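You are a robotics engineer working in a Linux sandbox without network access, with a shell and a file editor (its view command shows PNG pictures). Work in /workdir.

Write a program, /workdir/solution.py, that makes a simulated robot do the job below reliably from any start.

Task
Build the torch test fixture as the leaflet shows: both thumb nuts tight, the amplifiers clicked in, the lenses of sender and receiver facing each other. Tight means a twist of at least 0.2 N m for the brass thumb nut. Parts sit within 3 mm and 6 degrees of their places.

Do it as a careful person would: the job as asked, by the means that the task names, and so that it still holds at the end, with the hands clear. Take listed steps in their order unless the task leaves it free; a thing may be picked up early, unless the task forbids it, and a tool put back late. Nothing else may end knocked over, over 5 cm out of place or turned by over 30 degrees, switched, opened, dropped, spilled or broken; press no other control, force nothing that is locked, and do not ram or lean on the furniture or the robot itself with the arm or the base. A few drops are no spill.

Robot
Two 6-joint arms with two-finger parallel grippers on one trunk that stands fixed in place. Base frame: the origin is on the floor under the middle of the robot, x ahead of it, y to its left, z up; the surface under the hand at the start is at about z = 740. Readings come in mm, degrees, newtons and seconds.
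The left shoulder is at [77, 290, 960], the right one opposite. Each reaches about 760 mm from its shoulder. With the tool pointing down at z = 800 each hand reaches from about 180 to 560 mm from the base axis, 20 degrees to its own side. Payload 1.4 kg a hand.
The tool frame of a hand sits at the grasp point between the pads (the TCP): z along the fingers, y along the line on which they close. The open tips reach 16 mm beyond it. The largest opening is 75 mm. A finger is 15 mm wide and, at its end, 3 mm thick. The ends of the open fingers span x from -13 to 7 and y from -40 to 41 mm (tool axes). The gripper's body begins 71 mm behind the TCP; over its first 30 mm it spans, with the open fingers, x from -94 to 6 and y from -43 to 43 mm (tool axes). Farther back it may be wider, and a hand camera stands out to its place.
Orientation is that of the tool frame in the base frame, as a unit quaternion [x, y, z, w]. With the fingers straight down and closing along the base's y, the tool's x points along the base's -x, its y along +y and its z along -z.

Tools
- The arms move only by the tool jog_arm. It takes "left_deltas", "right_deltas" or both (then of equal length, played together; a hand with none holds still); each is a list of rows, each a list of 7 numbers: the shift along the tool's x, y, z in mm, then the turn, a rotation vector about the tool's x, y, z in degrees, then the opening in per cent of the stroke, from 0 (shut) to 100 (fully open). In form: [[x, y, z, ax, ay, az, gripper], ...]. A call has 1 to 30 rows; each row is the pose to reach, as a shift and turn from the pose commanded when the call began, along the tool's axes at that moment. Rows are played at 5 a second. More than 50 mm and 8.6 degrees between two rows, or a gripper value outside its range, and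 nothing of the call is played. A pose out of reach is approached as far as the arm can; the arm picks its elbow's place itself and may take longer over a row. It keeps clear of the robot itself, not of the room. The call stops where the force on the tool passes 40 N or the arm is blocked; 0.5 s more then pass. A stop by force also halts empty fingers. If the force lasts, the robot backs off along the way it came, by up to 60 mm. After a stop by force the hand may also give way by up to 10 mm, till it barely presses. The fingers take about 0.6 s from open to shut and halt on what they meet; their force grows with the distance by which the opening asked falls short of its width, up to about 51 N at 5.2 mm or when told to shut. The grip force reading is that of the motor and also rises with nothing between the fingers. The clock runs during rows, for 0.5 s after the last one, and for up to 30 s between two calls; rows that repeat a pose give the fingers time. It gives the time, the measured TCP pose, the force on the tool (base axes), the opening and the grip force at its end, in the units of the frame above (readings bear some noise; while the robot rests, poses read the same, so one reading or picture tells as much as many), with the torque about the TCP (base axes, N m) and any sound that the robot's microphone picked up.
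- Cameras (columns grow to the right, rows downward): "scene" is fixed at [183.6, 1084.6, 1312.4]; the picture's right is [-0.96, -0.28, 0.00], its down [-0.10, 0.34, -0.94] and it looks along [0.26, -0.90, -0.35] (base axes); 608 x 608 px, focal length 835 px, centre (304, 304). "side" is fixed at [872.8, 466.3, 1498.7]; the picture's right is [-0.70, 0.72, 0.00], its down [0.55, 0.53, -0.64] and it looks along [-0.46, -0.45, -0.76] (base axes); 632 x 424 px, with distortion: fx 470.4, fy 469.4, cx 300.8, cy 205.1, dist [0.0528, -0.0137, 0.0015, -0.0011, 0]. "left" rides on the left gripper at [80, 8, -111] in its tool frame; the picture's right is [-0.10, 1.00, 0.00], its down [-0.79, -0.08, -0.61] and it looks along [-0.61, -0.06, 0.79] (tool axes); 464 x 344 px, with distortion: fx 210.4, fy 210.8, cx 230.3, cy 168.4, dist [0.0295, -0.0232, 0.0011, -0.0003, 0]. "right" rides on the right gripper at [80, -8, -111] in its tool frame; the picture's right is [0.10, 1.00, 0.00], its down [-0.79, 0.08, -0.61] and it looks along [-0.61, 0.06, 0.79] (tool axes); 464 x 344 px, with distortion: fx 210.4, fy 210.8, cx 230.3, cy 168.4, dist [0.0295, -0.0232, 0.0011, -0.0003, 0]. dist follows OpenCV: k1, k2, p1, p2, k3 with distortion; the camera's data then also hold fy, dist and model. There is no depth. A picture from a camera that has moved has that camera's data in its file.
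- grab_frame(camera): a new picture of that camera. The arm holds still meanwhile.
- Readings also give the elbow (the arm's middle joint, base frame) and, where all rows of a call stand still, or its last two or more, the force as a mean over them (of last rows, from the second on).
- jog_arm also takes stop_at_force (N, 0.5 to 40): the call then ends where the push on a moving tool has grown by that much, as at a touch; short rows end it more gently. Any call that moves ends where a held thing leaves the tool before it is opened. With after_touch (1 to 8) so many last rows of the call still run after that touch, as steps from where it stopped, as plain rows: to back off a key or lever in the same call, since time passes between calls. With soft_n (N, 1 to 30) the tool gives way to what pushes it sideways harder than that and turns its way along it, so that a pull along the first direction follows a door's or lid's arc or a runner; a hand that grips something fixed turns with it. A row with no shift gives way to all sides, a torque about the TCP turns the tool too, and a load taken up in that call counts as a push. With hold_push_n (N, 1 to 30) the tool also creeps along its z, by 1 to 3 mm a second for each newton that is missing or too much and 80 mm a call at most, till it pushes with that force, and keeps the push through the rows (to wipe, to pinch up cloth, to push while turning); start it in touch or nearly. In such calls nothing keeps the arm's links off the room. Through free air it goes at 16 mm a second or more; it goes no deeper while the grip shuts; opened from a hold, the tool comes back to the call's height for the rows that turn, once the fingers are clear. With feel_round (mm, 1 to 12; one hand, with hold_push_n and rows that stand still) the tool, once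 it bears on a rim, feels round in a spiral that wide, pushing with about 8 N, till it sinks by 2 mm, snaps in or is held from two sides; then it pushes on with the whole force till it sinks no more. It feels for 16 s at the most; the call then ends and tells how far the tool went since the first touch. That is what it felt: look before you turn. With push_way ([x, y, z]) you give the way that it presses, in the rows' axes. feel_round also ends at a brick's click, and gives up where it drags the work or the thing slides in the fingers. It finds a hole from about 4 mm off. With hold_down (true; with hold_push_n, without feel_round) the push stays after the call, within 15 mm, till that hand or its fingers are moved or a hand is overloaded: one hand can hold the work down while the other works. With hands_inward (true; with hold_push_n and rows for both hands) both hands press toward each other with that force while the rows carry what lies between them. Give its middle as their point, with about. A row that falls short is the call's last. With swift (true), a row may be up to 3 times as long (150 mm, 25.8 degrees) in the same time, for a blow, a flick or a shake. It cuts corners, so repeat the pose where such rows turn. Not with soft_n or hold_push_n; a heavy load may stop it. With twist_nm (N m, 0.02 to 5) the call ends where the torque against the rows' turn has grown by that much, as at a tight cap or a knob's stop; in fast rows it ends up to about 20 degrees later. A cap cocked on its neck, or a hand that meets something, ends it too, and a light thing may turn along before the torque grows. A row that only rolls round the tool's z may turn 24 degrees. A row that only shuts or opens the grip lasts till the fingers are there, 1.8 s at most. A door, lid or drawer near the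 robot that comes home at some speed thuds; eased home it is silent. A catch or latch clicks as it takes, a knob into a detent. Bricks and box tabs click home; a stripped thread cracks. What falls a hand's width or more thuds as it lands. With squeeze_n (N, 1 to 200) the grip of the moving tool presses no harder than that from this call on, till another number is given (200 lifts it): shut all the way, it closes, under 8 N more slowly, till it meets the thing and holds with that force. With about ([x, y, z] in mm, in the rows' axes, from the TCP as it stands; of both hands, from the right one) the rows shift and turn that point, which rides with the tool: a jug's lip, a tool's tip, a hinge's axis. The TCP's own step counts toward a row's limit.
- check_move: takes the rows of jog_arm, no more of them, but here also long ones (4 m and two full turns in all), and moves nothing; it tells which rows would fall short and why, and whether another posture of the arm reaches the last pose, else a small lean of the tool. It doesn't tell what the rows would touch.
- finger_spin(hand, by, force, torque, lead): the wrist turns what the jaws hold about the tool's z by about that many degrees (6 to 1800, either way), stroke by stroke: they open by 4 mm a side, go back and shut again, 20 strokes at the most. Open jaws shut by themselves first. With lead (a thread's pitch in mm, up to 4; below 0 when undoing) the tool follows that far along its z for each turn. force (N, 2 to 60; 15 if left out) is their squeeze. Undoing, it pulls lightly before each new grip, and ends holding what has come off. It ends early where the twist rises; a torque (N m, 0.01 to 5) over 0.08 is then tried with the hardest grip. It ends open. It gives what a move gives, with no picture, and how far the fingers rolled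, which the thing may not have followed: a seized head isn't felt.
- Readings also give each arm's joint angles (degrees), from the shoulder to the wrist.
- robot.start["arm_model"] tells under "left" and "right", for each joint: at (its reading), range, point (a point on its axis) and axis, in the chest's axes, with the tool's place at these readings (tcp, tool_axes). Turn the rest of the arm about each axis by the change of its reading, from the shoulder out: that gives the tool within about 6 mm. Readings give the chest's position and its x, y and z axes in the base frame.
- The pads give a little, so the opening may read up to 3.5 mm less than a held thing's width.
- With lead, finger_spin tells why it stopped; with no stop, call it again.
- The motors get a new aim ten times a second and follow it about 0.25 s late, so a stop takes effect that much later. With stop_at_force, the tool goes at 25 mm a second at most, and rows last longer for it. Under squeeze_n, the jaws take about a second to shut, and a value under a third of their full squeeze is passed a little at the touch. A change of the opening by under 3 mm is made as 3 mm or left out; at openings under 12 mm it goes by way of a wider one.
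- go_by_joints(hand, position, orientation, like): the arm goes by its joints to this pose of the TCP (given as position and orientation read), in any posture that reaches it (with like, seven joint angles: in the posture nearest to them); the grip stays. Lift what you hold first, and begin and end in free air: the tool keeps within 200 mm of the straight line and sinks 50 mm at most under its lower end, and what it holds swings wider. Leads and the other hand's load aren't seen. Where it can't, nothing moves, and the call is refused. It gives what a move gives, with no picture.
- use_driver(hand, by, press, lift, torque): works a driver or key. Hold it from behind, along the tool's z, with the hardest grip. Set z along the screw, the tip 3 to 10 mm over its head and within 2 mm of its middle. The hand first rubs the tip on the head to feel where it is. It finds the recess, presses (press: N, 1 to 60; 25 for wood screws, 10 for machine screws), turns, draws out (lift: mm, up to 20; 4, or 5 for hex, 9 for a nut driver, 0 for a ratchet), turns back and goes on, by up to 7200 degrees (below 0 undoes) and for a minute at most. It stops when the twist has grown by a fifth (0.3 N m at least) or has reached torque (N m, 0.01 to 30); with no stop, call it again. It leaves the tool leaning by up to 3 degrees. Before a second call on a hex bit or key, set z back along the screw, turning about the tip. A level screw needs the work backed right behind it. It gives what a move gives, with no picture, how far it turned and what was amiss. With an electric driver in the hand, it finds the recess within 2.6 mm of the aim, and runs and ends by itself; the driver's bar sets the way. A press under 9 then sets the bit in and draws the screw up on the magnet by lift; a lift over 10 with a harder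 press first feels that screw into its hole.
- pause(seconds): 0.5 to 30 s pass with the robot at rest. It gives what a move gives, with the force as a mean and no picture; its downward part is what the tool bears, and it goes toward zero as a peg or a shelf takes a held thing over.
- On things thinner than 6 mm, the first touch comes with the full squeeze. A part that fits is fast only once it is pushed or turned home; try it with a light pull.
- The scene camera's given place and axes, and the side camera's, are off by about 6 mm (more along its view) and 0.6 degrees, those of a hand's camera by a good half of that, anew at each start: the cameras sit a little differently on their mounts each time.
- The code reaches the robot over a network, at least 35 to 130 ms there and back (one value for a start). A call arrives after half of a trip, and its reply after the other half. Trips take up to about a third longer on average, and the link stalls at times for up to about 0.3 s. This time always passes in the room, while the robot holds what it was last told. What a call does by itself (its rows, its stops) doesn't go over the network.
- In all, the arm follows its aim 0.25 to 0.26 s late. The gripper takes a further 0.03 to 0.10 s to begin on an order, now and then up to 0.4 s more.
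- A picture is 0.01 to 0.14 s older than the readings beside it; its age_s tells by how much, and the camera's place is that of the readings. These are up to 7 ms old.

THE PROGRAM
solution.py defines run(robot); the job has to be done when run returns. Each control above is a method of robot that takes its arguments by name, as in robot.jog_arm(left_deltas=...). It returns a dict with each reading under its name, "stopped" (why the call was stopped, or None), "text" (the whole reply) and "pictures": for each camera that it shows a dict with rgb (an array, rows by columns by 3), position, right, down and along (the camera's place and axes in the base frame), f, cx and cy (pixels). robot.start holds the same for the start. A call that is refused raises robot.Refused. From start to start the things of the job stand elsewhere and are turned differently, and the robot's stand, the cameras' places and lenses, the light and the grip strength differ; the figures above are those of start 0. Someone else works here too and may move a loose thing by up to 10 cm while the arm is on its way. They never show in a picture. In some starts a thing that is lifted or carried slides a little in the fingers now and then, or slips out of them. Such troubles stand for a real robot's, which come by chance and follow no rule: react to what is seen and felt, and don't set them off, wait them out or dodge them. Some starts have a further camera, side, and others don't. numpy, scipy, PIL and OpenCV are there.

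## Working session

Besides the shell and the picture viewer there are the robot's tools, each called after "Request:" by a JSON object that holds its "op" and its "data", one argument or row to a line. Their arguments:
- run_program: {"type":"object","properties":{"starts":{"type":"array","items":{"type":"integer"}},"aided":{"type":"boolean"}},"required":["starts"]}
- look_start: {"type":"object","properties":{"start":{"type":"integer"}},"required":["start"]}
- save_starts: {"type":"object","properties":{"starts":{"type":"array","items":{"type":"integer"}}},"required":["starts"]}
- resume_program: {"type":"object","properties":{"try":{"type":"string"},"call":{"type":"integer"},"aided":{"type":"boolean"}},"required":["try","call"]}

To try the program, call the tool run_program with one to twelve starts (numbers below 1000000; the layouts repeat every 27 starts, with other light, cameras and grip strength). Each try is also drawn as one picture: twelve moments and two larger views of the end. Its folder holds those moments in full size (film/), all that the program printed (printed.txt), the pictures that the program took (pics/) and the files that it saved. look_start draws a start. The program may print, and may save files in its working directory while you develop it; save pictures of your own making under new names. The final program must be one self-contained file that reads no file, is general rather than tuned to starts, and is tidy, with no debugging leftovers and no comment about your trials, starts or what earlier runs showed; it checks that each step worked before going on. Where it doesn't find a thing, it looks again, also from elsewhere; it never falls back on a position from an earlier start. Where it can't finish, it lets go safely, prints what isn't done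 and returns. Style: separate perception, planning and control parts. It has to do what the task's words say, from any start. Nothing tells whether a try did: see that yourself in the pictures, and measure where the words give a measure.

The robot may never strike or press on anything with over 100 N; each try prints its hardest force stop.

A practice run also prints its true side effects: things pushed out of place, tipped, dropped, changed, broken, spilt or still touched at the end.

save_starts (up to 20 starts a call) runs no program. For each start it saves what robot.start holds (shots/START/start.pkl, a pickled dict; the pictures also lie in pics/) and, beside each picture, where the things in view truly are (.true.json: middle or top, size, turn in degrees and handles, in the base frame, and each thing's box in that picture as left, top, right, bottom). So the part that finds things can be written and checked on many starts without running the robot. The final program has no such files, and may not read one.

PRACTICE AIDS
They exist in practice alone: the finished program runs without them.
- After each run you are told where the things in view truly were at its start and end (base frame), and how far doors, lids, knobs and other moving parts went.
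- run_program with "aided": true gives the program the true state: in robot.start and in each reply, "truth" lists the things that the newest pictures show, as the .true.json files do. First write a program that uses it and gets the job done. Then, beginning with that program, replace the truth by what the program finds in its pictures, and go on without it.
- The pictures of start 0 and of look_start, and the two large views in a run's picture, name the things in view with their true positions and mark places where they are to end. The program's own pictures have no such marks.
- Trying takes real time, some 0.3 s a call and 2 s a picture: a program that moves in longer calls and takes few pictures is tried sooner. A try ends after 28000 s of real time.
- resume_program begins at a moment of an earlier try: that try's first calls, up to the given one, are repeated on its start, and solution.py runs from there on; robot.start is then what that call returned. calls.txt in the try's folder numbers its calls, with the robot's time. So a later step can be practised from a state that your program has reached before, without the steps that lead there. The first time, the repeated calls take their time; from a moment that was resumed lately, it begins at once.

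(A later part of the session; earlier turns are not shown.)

```bash
cd /workdir; cat src/h_control.py src/i_workplace.py
```

```text
# ----------------------------------------------------------------------------
# Control: moving a soft arm with sticky joints
# ----------------------------------------------------------------------------
ROW_TIME, JOINT_LAG = 0.2, np.array([0.04, 0.04, 0.04, 0.25, 0.25, 0.25])
DROOP = np.array([0, 0.15, 0.25, 0, 0, 0])
SHAKE = np.array([1.9, 1.9, -1.7, -1.7, 1.45, 1.45, -1.25, -1.25, 1.1, 1.1, 0])
FULL_OPENING, FULL_SQUEEZE = 75.0, 200


class Trouble(Exception):
    """A step did not work out; the message says how."""


class Stopped(Trouble):
    """A move was cut short or refused by the robot."""


class Arm:
    """One arm: its readings, its motors' aim, and what its gripper holds."""

    def __init__(self, robot, hand):
        self.robot, self.hand, self.partner = robot, hand, None
        self.q, self.heading = read_joints(hand, robot.start), np.zeros(6)
        self.aim, self.grip, self.heard = None, FULL_OPENING, ""
        self.held, self.in_hand, self.load, self.sag = None, None, 0.0, np.zeros(6)
        self.mishaps = []
        mount = inverse(shifted(tool_at(self.q), foot(hand))) @ View(robot.start["pictures"][hand]).given
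        self.calibration = Calibration(pose(foot(hand)), mount)
        self.read(robot.start)

    @property
    def tool(self):
        return self.calibration.tool(self.q, self.heading)

    def wariness(self, postures):
        """A cost for postures near those in which something has gone wrong."""
        return sum(1.5 * np.exp(-np.sum((postures - q) ** 2, -1) / 18 ** 2) for q in self.mishaps)

    def read(self, reply):
        q = read_joints(self.hand, reply)
        self.heading = np.where(np.abs(q - self.q) > 0.25, np.sign(q - self.q), self.heading)
        self.q, self.opening, self.moment = q, reply[self.hand + "_opening"], np.array(reply[self.hand + "_moment"])
        self.angles, self.heard = reply[self.hand + "_joint angles"], self.heard + str(reply.get("heard") or "")
        if self.held:
            self.held.pose = self.tool @ self.in_hand

    def send(self, control, **arguments):
        """Calls one of the robot's controls. After a stop, the aims of both arms are unknown."""
        try:
            reply = getattr(self.robot, control)(**arguments)
        except self.robot.Refused as refusal:
            raise Stopped(f"refused: {refusal}") from None
        self.read(reply)
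        self.partner.read(reply)
        if reply["stopped"] or "out of reach" in reply["text"]:
            self.aim = self.partner.aim = None
            raise Stopped(reply["stopped"] or "a move fell short")

    def take_aim(self, rise=0.0):
        """Sets the motors' aim to a known posture, where the arm stands or a little above, and clear of the robot."""
        for _ in range(5):
            q = np.clip(joints_for(shifted(tool_at(self.q), rise * EZ)), JOINT_LOW + 1, JOINT_HIGH - 1)
            tool = shifted(tool_at(q), foot(self.hand))
            with contextlib.suppress(Stopped):
                if body_room(self.hand, np.array([self.q, q]), self.opening).min() > BODY_ROOM:
                    self.send("go_by_joints", hand=self.hand, position=tool[:3, 3].tolist(), like=self.angles,
                              orientation=Rotation.from_matrix(tool[:3, :3]).as_quat().tolist())
                    self.aim = q
                    return
            with contextlib.suppress(Stopped):
                self.edge_away()
        raise Stopped("the arm cannot get going again")

    def edge_away(self):
        """Takes the hand a short step up, or away from the robot's own body if that is near."""
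        tool = tool_at(self.q)
        shifts = 10 * about(2, [0, 0, 0, 0, 60, -60]) @ about(1, [0, 30, 60, 90, 80, 80]) @ EZ
        shift = shifts[np.argmax(body_room(self.hand, joints_for(shifted(tool, shifts)), self.opening))]
        self.jog(pose([shift @ tool[:3, :3]] * 2), np.full(2, self.grip))

    def jog(self, moves, grips, **options):
        rows = np.c_[moves[:, :3, 3], turn_vector(moves[:, :3, :3]), np.clip(grips / FULL_OPENING, 0, 1) * 100]
        self.grip = grips[-1]
        self.send("jog_arm", **{self.hand + "_deltas": rows.tolist()}, **options)

    def play(self, aims, grips=None, **options):
        """Plays one aim a row, with more rows where a step would be too long."""
        if self.aim is None:
            self.take_aim()
        aims = np.r_[[self.aim], np.clip(aims, JOINT_LOW - 0.5, JOINT_HIGH + 0.5)]
        tools = tool_at(aims)
        steps = twist_between(tools[:-1], tools[1:])
        cuts = 1 + np.maximum(np.linalg.norm(steps[:, :3], axis=1) // 46, np.linalg.norm(steps[:, 3:], axis=1) // 8.2)
        grips = np.repeat(np.broadcast_to(self.grip if grips is None else grips, len(steps)), cuts.astype(int))
        aims = np.concatenate([np.linspace(a, b, int(n) + 1)[1:] for a, b, n in zip(aims, aims[1:], cuts)])
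        for chunk in np.array_split(np.arange(len(aims)), (len(aims) + 29) // 30):
            self.jog(inverse(tool_at(self.aim)) @ tool_at(aims[chunk]), grips[chunk], **options)
            self.aim = aims[chunk[-1]]

    def set_grip(self, opening, squeeze=FULL_SQUEEZE):
        self.jog(np.array([pose(), pose()]), np.array([opening, opening], float), squeeze_n=squeeze)

    def bearing(self, q, force, point):
        """What to add to the aim at a posture for a point of the tool to press down with a force."""
        slopes = self.calibration.jacobian(q, apply(self.calibration.tool(q, 0), point))
        return -force * np.degrees(slopes[2]) / 1000 / STIFFNESS

    def support(self, q):
        """What to add to the aim at a posture for the arm to stay there with its load."""
        return self.sag - DROOP + (self.bearing(q, -self.load, self.in_hand[:3, 3]) if self.load else 0)

    def follow(self, way, grips=None, extra=0.0, **options):
        """Leads the joints along a way, one posture a row, far enough ahead to overcome their friction and lag.

        The lead is cut short where it would point into the robot's own stand."""
        steps = np.diff(np.r_[[self.q], way], axis=0)
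        plain = way + np.array([self.support(q) for q in way]) + extra
        friction = np.clip(steps / 0.01, -1, 1) * drag(way)
        leads = np.r_[friction + steps * JOINT_LAG / ROW_TIME, friction[-1:], np.zeros((1, 6))]
        choices = np.r_[plain, plain[-1:], plain[-1:]] + np.multiply.outer([1, 0.5, 0.25, 0], leads)
        room = np.array([body_room(self.hand, aims, max(self.opening, *grips or [0])) for aims in choices])
        aims = choices[np.argmax(np.minimum(room, BODY_ROOM), 0), np.arange(len(leads))]
        self.play(aims, None if grips is None else np.where(np.arange(len(aims)) < len(way) / 2, *grips), **options)

    def glide(self, corners, speed=32.0, grip=None):
        """Moves through corner postures, changing the grip half way; speed is in mm a row, and less near the robot."""
        corners = np.r_[[self.q], corners]
        ways = [eased(a, b, min(speed, max(body_room(self.hand, eased(a, b, 12), self.opening).min() * 1.1, 10)))
                for a, b in zip(corners, corners[1:]) if np.abs(b - a).max() > 0.01]
        self.mishaps.append(corners[-1])
        self.follow(np.concatenate(ways or [corners[-1:]]), None if grip is None else (self.grip, grip))
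        if np.abs(self.q - corners[-1]).max() > 3.5:
            self.settle()
        if np.abs(self.q - corners[-1]).max() > 3.5:
            self.aim = None
            self.follow(eased(self.q, corners[-1], 6))
        if np.abs(self.q - corners[-1]).max() > 5:
            self.aim = None
            raise Stopped("the arm did not arrive")
        self.mishaps.pop()

    def settle(self):
        """Waits until the joints have stopped creeping."""
        for _ in range(4):
            q = self.q
            self.send("pause", seconds=0.5)
            if np.abs(self.q - q).max() < 0.15:
                break

    def posture_for(self, target, point=np.zeros(3), free=ALL_JOINTS, weights=(1, 1, 1, 1, 1, 1), start=None):
        """The posture that brings the tool, above all a point of it, nearest to a target by some of the joints."""
        q, weights = np.clip(self.q if start is None else start, JOINT_LOW, JOINT_HIGH), np.array(weights, float)
        for _ in range(8):
            heading = np.where(np.abs(q - self.q) > 0.25, np.sign(q - self.q), self.heading)
            now = self.calibration.tool(q, heading) @ pose(point)
            slopes = self.calibration.jacobian(q, now[:3, 3]) * weights[:, None] * free
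            step = np.linalg.solve(slopes.T @ slopes + 1e-4 * np.eye(6),
                                   slopes.T @ (twist_between(now, target @ pose(point)) * weights))
            q = q + step / max(1, np.abs(step).max() / 12)
            free, q = free & (q >= JOINT_LOW) & (q <= JOINT_HIGH), np.clip(q, JOINT_LOW, JOINT_HIGH)
            if np.abs(step).max() < 0.02:
                break
        return q

    def error(self, target, point=np.zeros(3)):
        return twist_between(self.tool @ pose(point), target @ pose(point))

    def reach(self, target, point=np.zeros(3), speed=8.0):
        """Goes a short way to a target. The elbow, which sticks and slips most, stays put unless it is needed."""
        q = self.posture_for(target, point, LIGHT_JOINTS, (1, 1, 1, 0.2, 0.2, 0.5))
        miss = twist_between(self.calibration.tool(q, self.heading) @ pose(point), target @ pose(point))
        self.glide([q if np.linalg.norm(miss) < 2.2 else self.posture_for(target, point)], speed)

    def rise(self, height, point=np.zeros(3), speed=5.0):
        """Raises or lowers a point of the tool by the shoulder alone."""
        self.glide([self.posture_for(shifted(self.tool, height * EZ), point, SHOULDER, (0, 0, 1, 0, 0, 0))], speed)

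    def trim(self, target, point=np.zeros(3), tolerance=0.6, span=0.0, tries=3):
        """Brings a point of the tool, and a span either side of it, over its target by shaking the wrist into place."""
        for _ in range(tries):
            error = self.error(target, point)
            if np.hypot(np.linalg.norm(error[:2]), span * np.radians(error[5])) < tolerance:
                break
            q = self.posture_for(target, point, WRIST_JOINTS, (1, 1, 0.02, 0.05, 0.05, 0.3 + span / 57))
            aims = q + self.support(q) + np.outer(SHAKE, drag(q) * WRIST_JOINTS * np.where(q > self.q, 1, -1))
            if body_room(self.hand, aims, self.opening).min() < BODY_ROOM:
                break
            self.play(aims)
            short = np.clip(q - self.q, -1, 1) * WRIST_JOINTS
            self.sag += 0.8 * (short - np.clip(short, -0.15, 0.15)) * bool(self.held)

    def line(self, shift, point, step):
        """Postures that carry a point of the tool along a straight line."""
        start, way, length = self.tool, [self.q], np.linalg.norm(shift)
        free, weights = LIGHT_JOINTS if length < 15 else ALL_JOINTS, (1, 1, 1, 0.15, 0.15, 0.3)
        for share in np.linspace(0, 1, int(length / step) + 2)[1:]:
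            way.append(self.posture_for(shifted(start, share * shift), point, free, weights, way[-1]))
        return np.array(way[1:])

    def circle(self, tool, centre, angles):
        """Postures that swing a tool pose round the upright through a centre."""
        return self.calibration.joints(pose(centre, about(2, angles)) @ shifted(tool, -centre), 0)

    def work_down(self, way, force, point, sway, twirl=0.7):
        """Follows a way while pressing down and circling the wrist, which eases a part into its fit."""
        rows, change = np.arange(len(way)), way[-1] - self.q
        circle = np.c_[np.zeros((len(way), 3)), np.cos(rows * np.pi / 2), np.sin(rows * np.pi / 2),
                       twirl * np.cos(rows * np.pi / 3)] * np.reshape(sway, (-1, 1))
        heading = np.where(SHOULDER, 1, np.sign(change) * (np.abs(change) > 0.3) * ~WRIST_JOINTS)
        aims = (way + self.support(way[-1]) + drag(way) * heading
                + np.outer(np.minimum((rows + 1) / 2, 1) * force, self.bearing(way[-1], 1, point)))
        self.play(np.r_[aims + circle, aims[-1:]])

    def relax(self):
        """Takes all push and lift off what the hand touches."""
        self.play([self.q - DROOP])

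    def let_go(self, opening):
        self.held, self.load, self.sag = None, 0.0, np.zeros(6)
        if self.aim is None:
            self.set_grip(opening)
        else:
            self.play(np.tile(self.q - DROOP, (4, 1)), np.repeat([self.grip, opening], 2))
# ----------------------------------------------------------------------------
# Control: getting about over the bench and looking for things
# ----------------------------------------------------------------------------
PARKED, OVERLOOK = np.array([15.0, -35, 100, 80, 0, 0]), np.array([-35.0, 5, 95, 75, 0, -10])
SURVEY = ((-40, 60), (-190, 60), (-190, 200), (-120, 330), (40, 330), (110, 200), (110, 60), (-60, 200))
UNSEEN = box(0, 0, 700, 1100, TABLE_TOP, TALLEST_LOOSE, "room")
LEAFLET_ZONE = box(270, 0, 300, 600, TABLE_TOP, 1000, "room")


class Workplace:
    """The bench, the arms and the eyes together. One arm works at a time, while the other is folded away."""

    def __init__(self, robot):
        self.bench, self.arms = Bench(), [Arm(robot, hand) for hand in HANDS]
        self.arms[0].partner, self.arms[1].partner = self.arms[::-1]
        self.eyes, self.keep_out = Eyes(robot, self.bench, self.arms), [UNSEEN, LEAFLET_ZONE]

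    def scene(self, arm):
        """All that an arm has to keep clear of."""
        folded = apply(arm.partner.calibration.stand, tool_at(self.parked(arm.partner))[:3, 3])
        partner = cylinder(*folded[:2], 220, folded[2] - 30, 1400, "room")
        return union([self.bench.shape(arm.held), partner] + self.keep_out)

    @staticmethod
    def parked(arm):
        return PARKED * (HANDS[arm.hand], 1, 1, 1, 1, 1)

    def is_parked(self, arm):
        return np.abs(arm.q - self.parked(arm)).max() < 8

    def park(self, arm):
        if not self.is_parked(arm):
            self.travel(arm, self.parked(arm))

    def travel(self, arm, posture, opening=None):
        self.park(arm.partner)
        corners = plan_way(arm, posture, self.scene(arm), opening)
        if corners is None:
            arm.mishaps.append(posture)
            raise Trouble("there is no clear way")
        arm.glide(corners, 26 if arm.held else 34, opening)

    def withdraw(self, arm):
        """Lifts a hand clear of what is round it."""
        arm.glide([plan_hover(arm, arm.tool, self.scene(arm))], 10)

    def back_off(self):
        """Gets the hands clear, as far as can be, after a move that was cut short."""
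        for arm in self.arms:
            with contextlib.suppress(Stopped):
                if arm.aim is None and not self.is_parked(arm):
                    arm.take_aim(20)
                if not self.is_parked(arm):
                    self.withdraw(arm)

    def face(self, point, distance, earlier=(), arms=None):
        """Brings a hand's camera to a new view of a point, and returns that arm; None if no view can be had."""
        unseen = [UNSEEN] * any(part.lost and part.kind.radius > 30 for part in self.bench.parts)
        sights, plans = [unit(point - view.eye) for view in earlier if view.camera in HANDS], []
        for arm in arms or self.arms:
            cost, posture = plan_view(arm, point, distance, self.bench.shape(*self.bench.parts),
                                      union([self.scene(arm)] + unseen), sights)
            plans.append((cost + 0.7 * self.is_parked(arm), arm, posture))
        _, arm, posture = min(plans, key=lambda plan: plan[0])
        if posture is None:
            return None
        try:
            self.travel(arm, posture, FULL_OPENING)
        except Trouble:
            self.back_off()
            return None
        return arm

    def views_of(self, point, distance, count):
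        """Views of a point from several sides, and those from the cameras of the room."""
        views = []
        for _ in range(count):
            arm = self.face(point, distance, views)
            views += [self.eyes.look(arm.hand)] if arm else []
        return views + [self.eyes.look(camera) for camera in self.eyes.fixed]

    def survey(self, arm, take, earlier=()):
        """Views of an arm's half of the bench."""
        views = []
        for x, y in SURVEY:
            point = np.array([x, y * HANDS[arm.hand], MAT_TOP + 15])
            if self.face(point, 255, views[-2:] + sharpest(earlier, point, 2), [arm]):
                views.append(take(arm.hand))
        return views

    def find_fixture(self):
        """The fixture's pose in the base frame, as the cameras of the room show it, or else those of the hands."""
        for camera in self.eyes.room_cameras + list(HANDS):
            arm = self.eyes.arms.get(camera)
            if arm:
                arm.glide([OVERLOOK * (HANDS[camera], 1, 1, 1, 1, 1)])
            fixture = self.eyes.find_fixture(camera)
            if arm:
                arm.glide([self.parked(arm)])
            if fixture is not None:
                return fixture
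        raise Trouble("the fixture's base is not in sight")

    def set_up(self):
        """Finds the fixture, learns the errors of arms and cameras, and takes stock of all on the bench."""
        for arm in self.arms:
            arm.glide([self.parked(arm)], 40, FULL_OPENING)
        fixture = self.find_fixture()
        for arm in self.arms:
            arm.calibration.first_stand = inverse(fixture) @ pose(foot(arm.hand))
        self.bench.obstacles.append(ROBOT_STAND.at(inverse(fixture)))
        views = self.eyes.calibrate_room_cameras(fixture)
        for arm in self.arms:
            own = self.survey(arm, self.eyes.grab)
            if not self.eyes.calibrate(arm, own):
                own += self.survey(arm, self.eyes.grab, own)
                if not self.eyes.calibrate(arm, own):
                    raise Trouble(f"the {arm.hand} hand's camera does not make out the fixture")
            views += own
        self.bench.obstacles.append(find_leaflet(views))
        self.keep_out = []
        self.eyes.take_stock(views)
        for part in self.bench.parts:
            if part.lost or part.belief < SURE_BELIEF and not self.confirm(part):
                self.find(part, views)

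    def study(self, part, count):
        """Takes close views of a part from new sides, until it is sure how it lies; False if it is not there."""
        views, sighting = [], None
        for _ in range(count):
            arm = self.face(part.position, 150, views + sharpest(part.views, part.position, 1))
            views += [self.eyes.look(arm.hand)] if arm else []
            sighting = self.eyes.sight(part, views)
            if sighting and sighting.belief > SURE_BELIEF and sighting.lead > CLEAR_LEAD:
                break
        if sighting and sighting.belief > LEAST_BELIEF:
            part.accept(sighting)
        return bool(sighting) and sighting.belief > LEAST_BELIEF

    def confirm(self, part):
        """Whether a closer look bears out a doubtful sighting."""
        if not self.study(part, 3) or part.belief < part.bar:
            part.lose()
        return not part.lost

    def searches(self, part, views):
        """Sets of views, each with the area to search in: those at hand or round a part's last place, then new ones."""
        if views:
            yield views, BENCH_AREA
        elif part.pose is not None:
            middle = np.r_[part.position[:2], MAT_TOP]
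            yield self.views_of(middle, 260, 3), middle[:2] + np.array([[-135], [135]])
        views = [view for arm in self.arms for view in self.survey(arm, self.eyes.look, views)]
        self.park(self.arms[1])
        yield views + [self.eyes.look(camera) for camera in self.eyes.fixed], BENCH_AREA + [[-30], [30]]

    def find(self, part, views=()):
        """Whether a lost part can be found; where it shows nowhere well, the best faint sighting has to do."""
        faint = []
        for views, area in self.searches(part, views):
            for sighting in Finder(views, self.bench.shape(), part.kind).search(area)[:3]:
                if sighting.belief > LEAST_BELIEF - 0.1:
                    part.accept(sighting)
                    if self.study(part, 3):
                        if part.belief > FAIR_BELIEF:
                            return True
                        faint.append((part.belief, part.pose))
                    part.lose()
        if faint:
            (part.belief, part.pose), part.bar, part.lost = max(faint, key=lambda seen: seen[0]), LEAST_BELIEF, False
        return bool(faint)
```

```bash
cd /workdir; cat src/j_skills.py src/k_job.py
```

```text
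# ----------------------------------------------------------------------------
# Control: picking, placing, fitting and fastening
# ----------------------------------------------------------------------------
PECKS = ([(0.0, 0.0)] * 2 + [1.7 * about(2, angle)[:2, 0] for angle in (0, 180, 90, 270)]
         + [3.0 * about(2, angle)[:2, 0] for angle in (45, 225, 135, 315)])
SEAT_PLAY = 0.7
THREAD_LENGTH, THREAD_PITCH, NUT_TWIST = 6.0, 1.0, 0.27
RUNNING_SQUEEZE, SEATING_SQUEEZE = 22, 40


def is_near(kind, a, b, shift, angle):
    offset, turned = kind.offset(a, b)
    return np.linalg.norm(offset) < shift and turned < angle


def pinched(tool, planned, place):
    """How a part sits in the hand once the pads have centred and squared it; planned is the tool pose aimed at."""
    aimed, in_hand = inverse(tool) @ planned @ pose(PAD_CENTRE), inverse(tool) @ place
    return pose(aimed[:3, 3] * (1, 0, 1), swing(aimed[:3, 1], EY)) @ pose(-aimed[:3, 3]) @ in_hand


class Hands:
    """The things that a hand does to a part. Each checks its outcome and raises Trouble if that is amiss."""

    def __init__(self, workplace):
        self.place, self.bench, self.eyes, self.arms = workplace, workplace.bench, workplace.eyes, workplace.arms

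    def hover_over(self, part, seat):
        """Brings a hand over a part, ready for the grasp that suits the part as it is seen from there."""
        confirmed = False
        for _ in range(4):
            if part.lead < CLEAR_LEAD:
                self.place.study(part, 3)
            pick, planned = plan_pick(self.arms, self.bench, part, seat), part.pose
            if pick is None:
                raise Trouble(f"no hand can get hold of the {part.kind.name}")
            arm, opening = pick.arm, pick.opening
            self.place.travel(arm, plan_hover(arm, pick.tool, self.place.scene(arm), opening), opening)
            views = self.eyes.look_round(arm)
            sighting = self.eyes.sight(part, [views[0].taken_as_exact()] + views[1:])
            if sighting and sighting.belief > part.bar and not self.bench.hides(part, views[0].eye):
                part.accept(sighting)
                part.lead = max(part.lead, CLEAR_LEAD * (len(part.views) > 5))
            elif not confirmed:
                confirmed = self.place.confirm(part)
                if not confirmed:
                    raise Trouble(f"the {part.kind.name} is not where it was")
                continue
            if is_near(part.kind, planned, part.pose, 5, 9):
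                tools = part.pose @ part.kind.symmetries @ inverse(planned) @ pick.tool
                return replace(pick, tool=min(tools, key=lambda t: np.linalg.norm(twist_between(t, pick.tool))))
        raise Trouble(f"the {part.kind.name} looks different each time")

    @staticmethod
    def close_in(arm, tool):
        """Takes the open fingers from above a tool pose down to it."""
        out = way_out(tool)
        height = (arm.tool[2, 3] - tool[2, 3]) / out[2]
        if height > 36:
            arm.reach(shifted(tool, 28 * out), PAD_CENTRE, 12)
        arm.trim(shifted(tool, (arm.tool[2, 3] - tool[2, 3]) / out[2] * out), PAD_CENTRE, tolerance=2.0, tries=2)
        for _ in range(3):
            arm.reach(tool, PAD_CENTRE)
            error = arm.error(tool, PAD_CENTRE)[:3] @ tool[:3, :3]
            if np.all(np.abs(error) < (2.0, 3.0, 1.8)):
                break
        arm.relax()
        if np.any(np.abs(error) > (5, 6.5, 5)):
            arm.mishaps.append(arm.posture_for(tool))
            raise Trouble("the fingers do not get down to the part")

    def pick(self, part, seat):
        """Takes up a part, and returns the arm that holds it."""
        pick = self.hover_over(part, seat)
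        arm = pick.arm
        self.close_in(arm, pick.tool)
        tool = arm.tool
        arm.set_grip(0)
        part.views, part.seat, part.fastened = [], None, False
        if not pick.width - 4 < arm.opening < pick.width + 2.5:
            part.lead = 0
            arm.mishaps.append(arm.q)
            raise Trouble(f"the fingers did not close on the {part.kind.name} as they should")
        squared = nudged(part.pose, np.r_[np.zeros(5), pick.skew])
        arm.held, arm.in_hand, arm.load = part, pinched(tool, pick.tool, squared), part.kind.weight
        self.place.withdraw(arm)
        self.check_hold(arm, [self.eyes.look(arm.hand)])
        return arm

    def check_hold(self, arm, views):
        if arm.opening < 5:
            raise Trouble(f"the {arm.held.kind.name} has slipped out of the hand")
        in_hand = self.eyes.sight_held(arm, views)
        if in_hand is not None:
            arm.in_hand, arm.held.pose = in_hand, arm.tool @ in_hand

    def carry(self, arm, home, height):
        """Takes the held part to above a pose and looks; False if it has shifted so far that it needs a new plan."""
        in_hand, base = arm.in_hand, self.bench.base
        tool = shifted(home, height * EZ) @ inverse(in_hand)
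        self.place.travel(arm, plan_hover(arm, tool, self.place.scene(arm), least=12))
        self.check_hold(arm, self.eyes.look_round(arm))
        return is_near(arm.held.kind, in_hand, arm.in_hand, 4, 6) and is_near(PLATE, base, self.bench.base, 4, 2)

    def deliver(self, arm, seat):
        """Takes the held part to its seat, or to a rest on the mat from which it can be taken up better."""
        for _ in range(4):
            plan, goal = plan_place(self.arms, self.bench, arm, seat), self.bench.goal(seat)
            if plan is None:
                break
            home, is_seat = plan
            if self.carry(arm, home, seat.travel if is_seat else 0):
                return self.fit(arm, seat, inverse(goal) @ home) if is_seat else self.set_down(arm, home)
        self.put_aside(arm)

    def put_aside(self, arm):
        home = plan_rest(self.bench, arm)
        if home is None:
            raise Trouble(f"there is no room to put the {arm.held.kind.name} down")
        self.carry(arm, home, 0)
        self.set_down(arm, home)

    def set_down(self, arm, home):
        part, point = arm.held, arm.in_hand[:3, 3]
        tool = home @ inverse(arm.in_hand)
        self.stand_off(arm, tool, point)
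        for _ in range(3):
            arm.rise(arm.error(tool, point)[2] - 1.5, point, 2)
            if arm.error(tool, point)[2] > -0.8:
                break
        self.release(arm, pose(np.r_[part.position[:2], home[2, 3]], home[:3, :3]))
        sighting = self.eyes.sight(part, self.eyes.look_round(arm))
        if sighting and sighting.belief > FAIR_BELIEF:
            part.accept(sighting)
        elif not self.place.confirm(part):
            raise Trouble(f"the {part.kind.name} did not stay where it was put down")

    def release(self, arm, place):
        """Opens the fingers as far as there is room, leaving the part at a pose, and withdraws."""
        part, openings = arm.held, np.minimum(arm.opening + np.array([14.0, 11, 8.5, 6.5]), FULL_OPENING)
        gaps = ball_gaps(arm.hand, np.array([arm.tool] * 4), openings, self.bench.shape(part))[:, FINGERS].min(1)
        arm.let_go(openings[np.argmax(gaps > min(gaps.max() - 0.5, 1.5))])
        part.pose = place
        self.place.withdraw(arm)

    def fit(self, arm, seat, symmetry):
        """Works the held part into its seat, lets go, and checks that it sits there."""
        part = arm.held
        for count, offset in enumerate(PECKS):
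            if count and count % 2 == 0:
                self.place.withdraw(arm)
                views = self.eyes.look_round(arm)
                self.check_hold(arm, views)
                if not self.is_host_in_place(seat, views):
                    break
            home = self.bench.goal(seat) @ symmetry
            mouth = apply(arm.in_hand @ inverse(home), home[:3, 3] + part.kind.bottom * EZ)
            entry = shifted(home @ inverse(arm.in_hand), (*offset, seat.travel))
            if self.peck(arm, seat, entry, mouth) and self.sink(arm, seat, entry, mouth):
                self.release(arm, shifted(home, THREAD_LENGTH * (part.kind is NUT) * EZ))
                return self.check_seat(part, seat, self.eyes.look_round(arm))
            arm.relax()
            arm.glide(arm.line((arm.error(entry, mouth)[2] + 5) * EZ, mouth, 99)[-1:], 6)
        part.lead = 0
        arm.mishaps.append(arm.q)
        self.place.withdraw(arm)
        self.put_aside(arm)
        raise Trouble(f"the {part.kind.name} does not go in")

    def is_host_in_place(self, seat, views):
        host = self.bench.occupant(seat.host)
        if host is None or host.kind is PLATE:
            return True
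        sighting = self.eyes.sight(host, views)
        is_seen = bool(sighting) and sighting.belief > LEAST_BELIEF - 0.2
        return is_seen and is_near(host.kind, host.pose, sighting.fit.pose, 6, 8)

    @staticmethod
    def stand_off(arm, tool, point):
        """Brings the hand to where the shoulder alone can lower it to a tool pose; returns the slope of that way."""
        slope = arm.calibration.jacobian(arm.q, apply(tool, point))[:3, 1]
        slope /= slope[2]
        above = shifted(tool, (STAND_OFF + tilt_of(tool) / 9 + arm.load) * slope)
        for _ in range(3):
            arm.reach(above, point, 6)
            error = arm.error(above, point)
            if abs(error[2]) < 2.2 and np.linalg.norm(error[:2]) < 5:
                break
        return slope

    def peck(self, arm, seat, entry, mouth):
        """Sets a part's mouth on its seat's and rubs it round there; whether it has sunk in."""
        slope = self.stand_off(arm, entry, mouth)
        arm.trim(shifted(entry, -arm.error(entry, mouth)[2] * slope), mouth, span=75 * (arm.held.kind is PLATE))
        error = arm.error(entry, mouth)
        if np.linalg.norm((error[:3] - error[2] * slope)) > 2.5:
            return False
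        arm.rise(error[2] - 2, mouth, 2)
        for force in (2.5, 4.5):
            arm.work_down(np.tile(arm.q, (12, 1)), force, mouth, np.linspace(1.5, 3.5, 12))
            error = arm.error(entry, mouth)
            if not 0.7 < error[2] <= 2.2:
                break
        return error[2] > 2.2 and np.linalg.norm(error[:2]) < seat.stray

    @staticmethod
    def sink(arm, seat, entry, mouth):
        """Eases a part that has entered its seat down to the bottom; whether it has got far enough to be let go."""
        travel = seat.travel - THREAD_LENGTH * (seat.kind is NUT)
        for force in (3, 4, 6, 8):
            depth = arm.error(entry, mouth)[2]
            way = arm.line(-max(travel - depth, 0.5) * EZ, mouth, 2.5)
            arm.work_down(np.r_[way, np.tile(way[-1], (5, 1))], force, mouth, 1.8)
            gained, depth = arm.error(entry, mouth)[2] - depth, arm.error(entry, mouth)[2]
            if depth > travel - 1.5 or gained < 0.5 and force > 3:
                break
        if depth < min(travel - 2.5, max(0.5 * travel, 6)) or np.linalg.norm(arm.error(entry, mouth)[:2]) > seat.stray:
            return False
        return Hands.click_in(arm, mouth) if seat.kind is AMPLIFIER else True

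    @staticmethod
    def click_in(arm, mouth):
        """Lets an amplifier find its feet in its slot, grips it anew and presses until it is heard to click."""
        arm.relax()
        arm.heard = ""
        arm.set_grip(arm.opening + 8)
        arm.set_grip(0)
        for force in (9, 13, 17, 21, 25):
            arm.work_down(np.tile(arm.q, (6, 1)), force, mouth, 1.0)
            arm.held.fastened = "snap" in arm.heard or "click" in arm.heard
            if arm.held.fastened:
                break
        return arm.held.fastened

    def check_seat(self, part, seat, views):
        """Gives a part its seat if it is seen there, from a second side if need be."""
        def is_seated():
            shift, angle = part.kind.offset(self.bench.goal(seat), part.pose)
            height = THREAD_LENGTH * (part.kind is NUT and not part.fastened)
            return np.linalg.norm(shift[:2]) < 3.5 and -3.5 < shift[2] < height + 2.8 and angle < 5.5

        part.seat, part.views, expected = seat, [], part.pose
        sighting = self.eyes.sight(part, views)
        if sighting and sighting.belief > LEAST_BELIEF:
            part.accept(sighting)
        if not (sighting and sighting.belief > LEAST_BELIEF and is_seated()):
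            part.pose = expected
            if not self.place.study(part, 3):
                part.lose()
            if part.lost or not is_seated():
                part.seat, part.fastened = None, False
                raise Trouble(f"the {part.kind.name} does not sit in its place")
        goal = self.bench.goal(seat)[:3, 3]
        play = np.clip(0.6 * (part.position - goal)[:2], -SEAT_PLAY, SEAT_PLAY)
        part.pose, part.views = pose(np.r_[goal[:2] + play, expected[2, 3]], expected[:3, :3]), []

    def tighten(self, nut):
        """Runs a nut down its stud in strokes, until it twice in a row resists with the twist asked for."""
        seat, turned, stalled = nut.seat, 0.0, False
        while not nut.fastened:
            if turned > 360 * (THREAD_LENGTH / THREAD_PITCH + 4):
                raise Trouble("the thumb nut does not come tight")
            stroke, position = plan_stroke(self.arms, self.bench, nut), nut.position
            if stroke is None:
                raise Trouble("no hand can turn the thumb nut")
            arm, grasp, sweep = stroke
            opening, angle = NUT.widths[0] + FINGER_ROOM, 0.0
            self.place.travel(arm, plan_hover(arm, shifted(grasp, position), self.place.scene(arm), opening), opening)
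            self.eyes.look_round(arm)
            self.close_in(arm, shifted(grasp, nut.position))
            for count in range(int(np.ceil(1250 / sweep))):
                if count:
                    self.swing_back(arm, shifted(grasp, nut.position), nut.position, angle)
                angle, stalls = self.stroke(arm, nut, sweep, stalled)
                nut.fastened, turned, stalled = stalled and stalls, turned + angle, stalls
                if nut.fastened:
                    break
            self.place.withdraw(arm)
            self.check_seat(nut, seat, self.eyes.look_round(arm))

    def stroke(self, arm, nut, sweep, is_last):
        """Grips a nut and turns it, a last time slowly and with all grip; the angle, and whether the nut stopped it."""
        opening, thread_left = arm.grip, nut.position[2] - self.bench.goal(nut.seat)[2, 3]
        is_running = not is_last and thread_left > THREAD_PITCH * (0.6 + sweep / 360)
        sweep, pace = (min(sweep, 50), 3) if is_last else (sweep, 7)
        arm.set_grip(0, FULL_SQUEEZE if is_last else RUNNING_SQUEEZE if is_running else SEATING_SQUEEZE)
        if not NUT.widths[0] - 4 < arm.opening < NUT.widths[0] + 2.5:
            raise Trouble("the fingers did not close on the thumb nut as they should")
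        start, stalls = arm.tool, False
        try:
            arm.follow(arm.circle(start, nut.position, -sweep * easing(sweep / pace)),
                       extra=arm.bearing(arm.q, 0.8, PAD_CENTRE), **({} if is_running else {"twist_nm": NUT_TWIST}))
        except Stopped as stop:
            stalls = not is_running and ("torque" in str(stop) or "left the tool" in str(stop))
            if not stalls:
                raise
        angle = (30 - twist_between(start, arm.tool)[5]) % 360 - 30
        nut.pose = shifted(nut.pose, -min(THREAD_PITCH * angle / 360, thread_left) * EZ)
        arm.let_go(opening)
        return angle, stalls

    @staticmethod
    def swing_back(arm, tool, centre, angle):
        """Takes the open fingers back round a nut, by an angle, to the tool pose at which a stroke begins."""
        arm.follow(arm.circle(tool, centre, angle * (easing(abs(angle) / 7.5) - 1)))
        for _ in range(2):
            if np.any(np.abs(arm.error(tool, PAD_CENTRE)[:3] @ tool[:3, :3]) > (2.5, 3.0, 2.5)):
                arm.reach(tool, PAD_CENTRE)
# ----------------------------------------------------------------------------
# The job: the leaflet's steps in their order
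# ----------------------------------------------------------------------------
ATTEMPTS = 16
SETBACKS = (Trouble, ValueError, cv2.error)  # a fit to a poor view can fail in its arithmetic


class Job:
    def __init__(self, robot):
        self.place, self.seats = Workplace(robot), leaflet_steps()
        self.bench, self.arms, self.hands = self.place.bench, self.place.arms, Hands(self.place)
        self.early_picks = []

    def is_done(self, seat):
        part = self.bench.occupant(seat)
        return bool(part) and (part.fastened or seat.kind not in (NUT, AMPLIFIER))

    def choose(self, seat):
        """The loose part that is easiest to get to a seat."""
        def cost(part):
            pick = plan_pick(self.arms, self.bench, part, seat)
            in_the_way = np.linalg.norm((part.position - self.bench.goal(seat)[:3, 3])[:2]) < 25
            return (pick.cost if pick else 50) - 100 * in_the_way

        loose = [part for part in self.bench.parts if part.kind is seat.kind and not part.seat]
        found = [part for part in loose if not part.lost or self.place.find(part)]
        if not found:
            raise Trouble(f"the {seat.kind.name} is nowhere to be seen")
        return found[0] if len(found) == 1 else min(found, key=cost)

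    def move_aside(self, part):
        seat = next(seat for seat in self.seats if seat.kind is part.kind and not self.bench.occupant(seat))
        self.hands.put_aside(self.hands.pick(part, seat))

    def work_on(self, seat):
        """Does the next thing that a seat needs."""
        arm = next((arm for arm in self.arms if arm.held), None)
        if arm:
            return self.hands.deliver(arm, seat) if arm.held.kind is seat.kind else self.hands.put_aside(arm)
        if self.early_picks:
            return self.move_aside(self.early_picks.pop())
        if self.bench.occupant(seat):
            return self.hands.tighten(self.bench.occupant(seat))
        part = self.choose(seat)
        neighbour = plan_clearing(self.arms, self.bench, part)
        return self.move_aside(neighbour) if neighbour else self.hands.deliver(self.hands.pick(part, seat), seat)

    def recover(self):
        """Gets the hands clear after trouble, and notes a part that has left the hand."""
        for arm in self.arms:
            part = arm.held
            if part and arm.opening < 5:
                part.lose()
            if arm.grip == 0 and (not part or part.lost):
                arm.let_go(min(max(arm.opening + FINGER_ROOM, 30), FULL_OPENING))
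        self.place.back_off()

    def check_host(self, seat):
        """Makes sure that the post or holder which is to carry a part still stands in its place."""
        host = self.bench.occupant(seat.host)
        if host and host.kind is not PLATE and not any(arm.held for arm in self.arms):
            self.hands.check_seat(host, seat.host, [])

    def inspect(self):
        """Looks over the parts on top of the finished fixture; one that has left its place reopens its step."""
        hosts = [seat.host for seat in self.seats]
        views = [view for middle in ((0, 50, 800), (0, -100, 815))
                 for view in self.place.views_of(apply(self.bench.base, middle), 200, 1)]
        for seat in self.seats:
            if seat not in hosts and seat.kind not in (BUFFER, NUT):
                self.hands.check_seat(self.bench.occupant(seat), seat, views)

    def build(self):
        attempts, troubled = collections.Counter(), False
        self.early_picks = plan_early_picks(self.arms, self.bench, self.seats)
        while True:
            seat = next((seat for seat in self.seats if not self.is_done(seat)), None)
            attempts[seat] += 1
            if attempts[seat] > ATTEMPTS:
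                raise Trouble(f"the {seat.kind.name} could not be fitted" if seat else "the last look does not succeed")
            try:
                if troubled:
                    self.recover()
                if seat is None:
                    return self.inspect()
                if troubled:
                    self.check_host(seat)
                troubled = False
                self.work_on(seat)
            except SETBACKS as trouble:
                print("Trying again:", trouble)
                troubled = True

    def finish(self):
        """Leaves nothing in the hands and the hands clear."""
        self.recover()
        for arm in self.arms:
            if arm.held:
                self.hands.put_aside(arm)
        for arm in sorted(self.arms, key=self.place.is_parked):
            self.place.park(arm)


def run(robot):
    job = Job(robot)
    try:
        job.place.set_up()
        job.build()
    except SETBACKS as trouble:
        print("Stopping:", trouble)
    try:
        job.finish()
    except SETBACKS as trouble:
        print("Could not clear away:", trouble)
    missing = [seat.kind.name for seat in job.seats if not job.is_done(seat)]
    print("Not done: " + ", ".join(missing) if missing else "The fixture is built.")
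```

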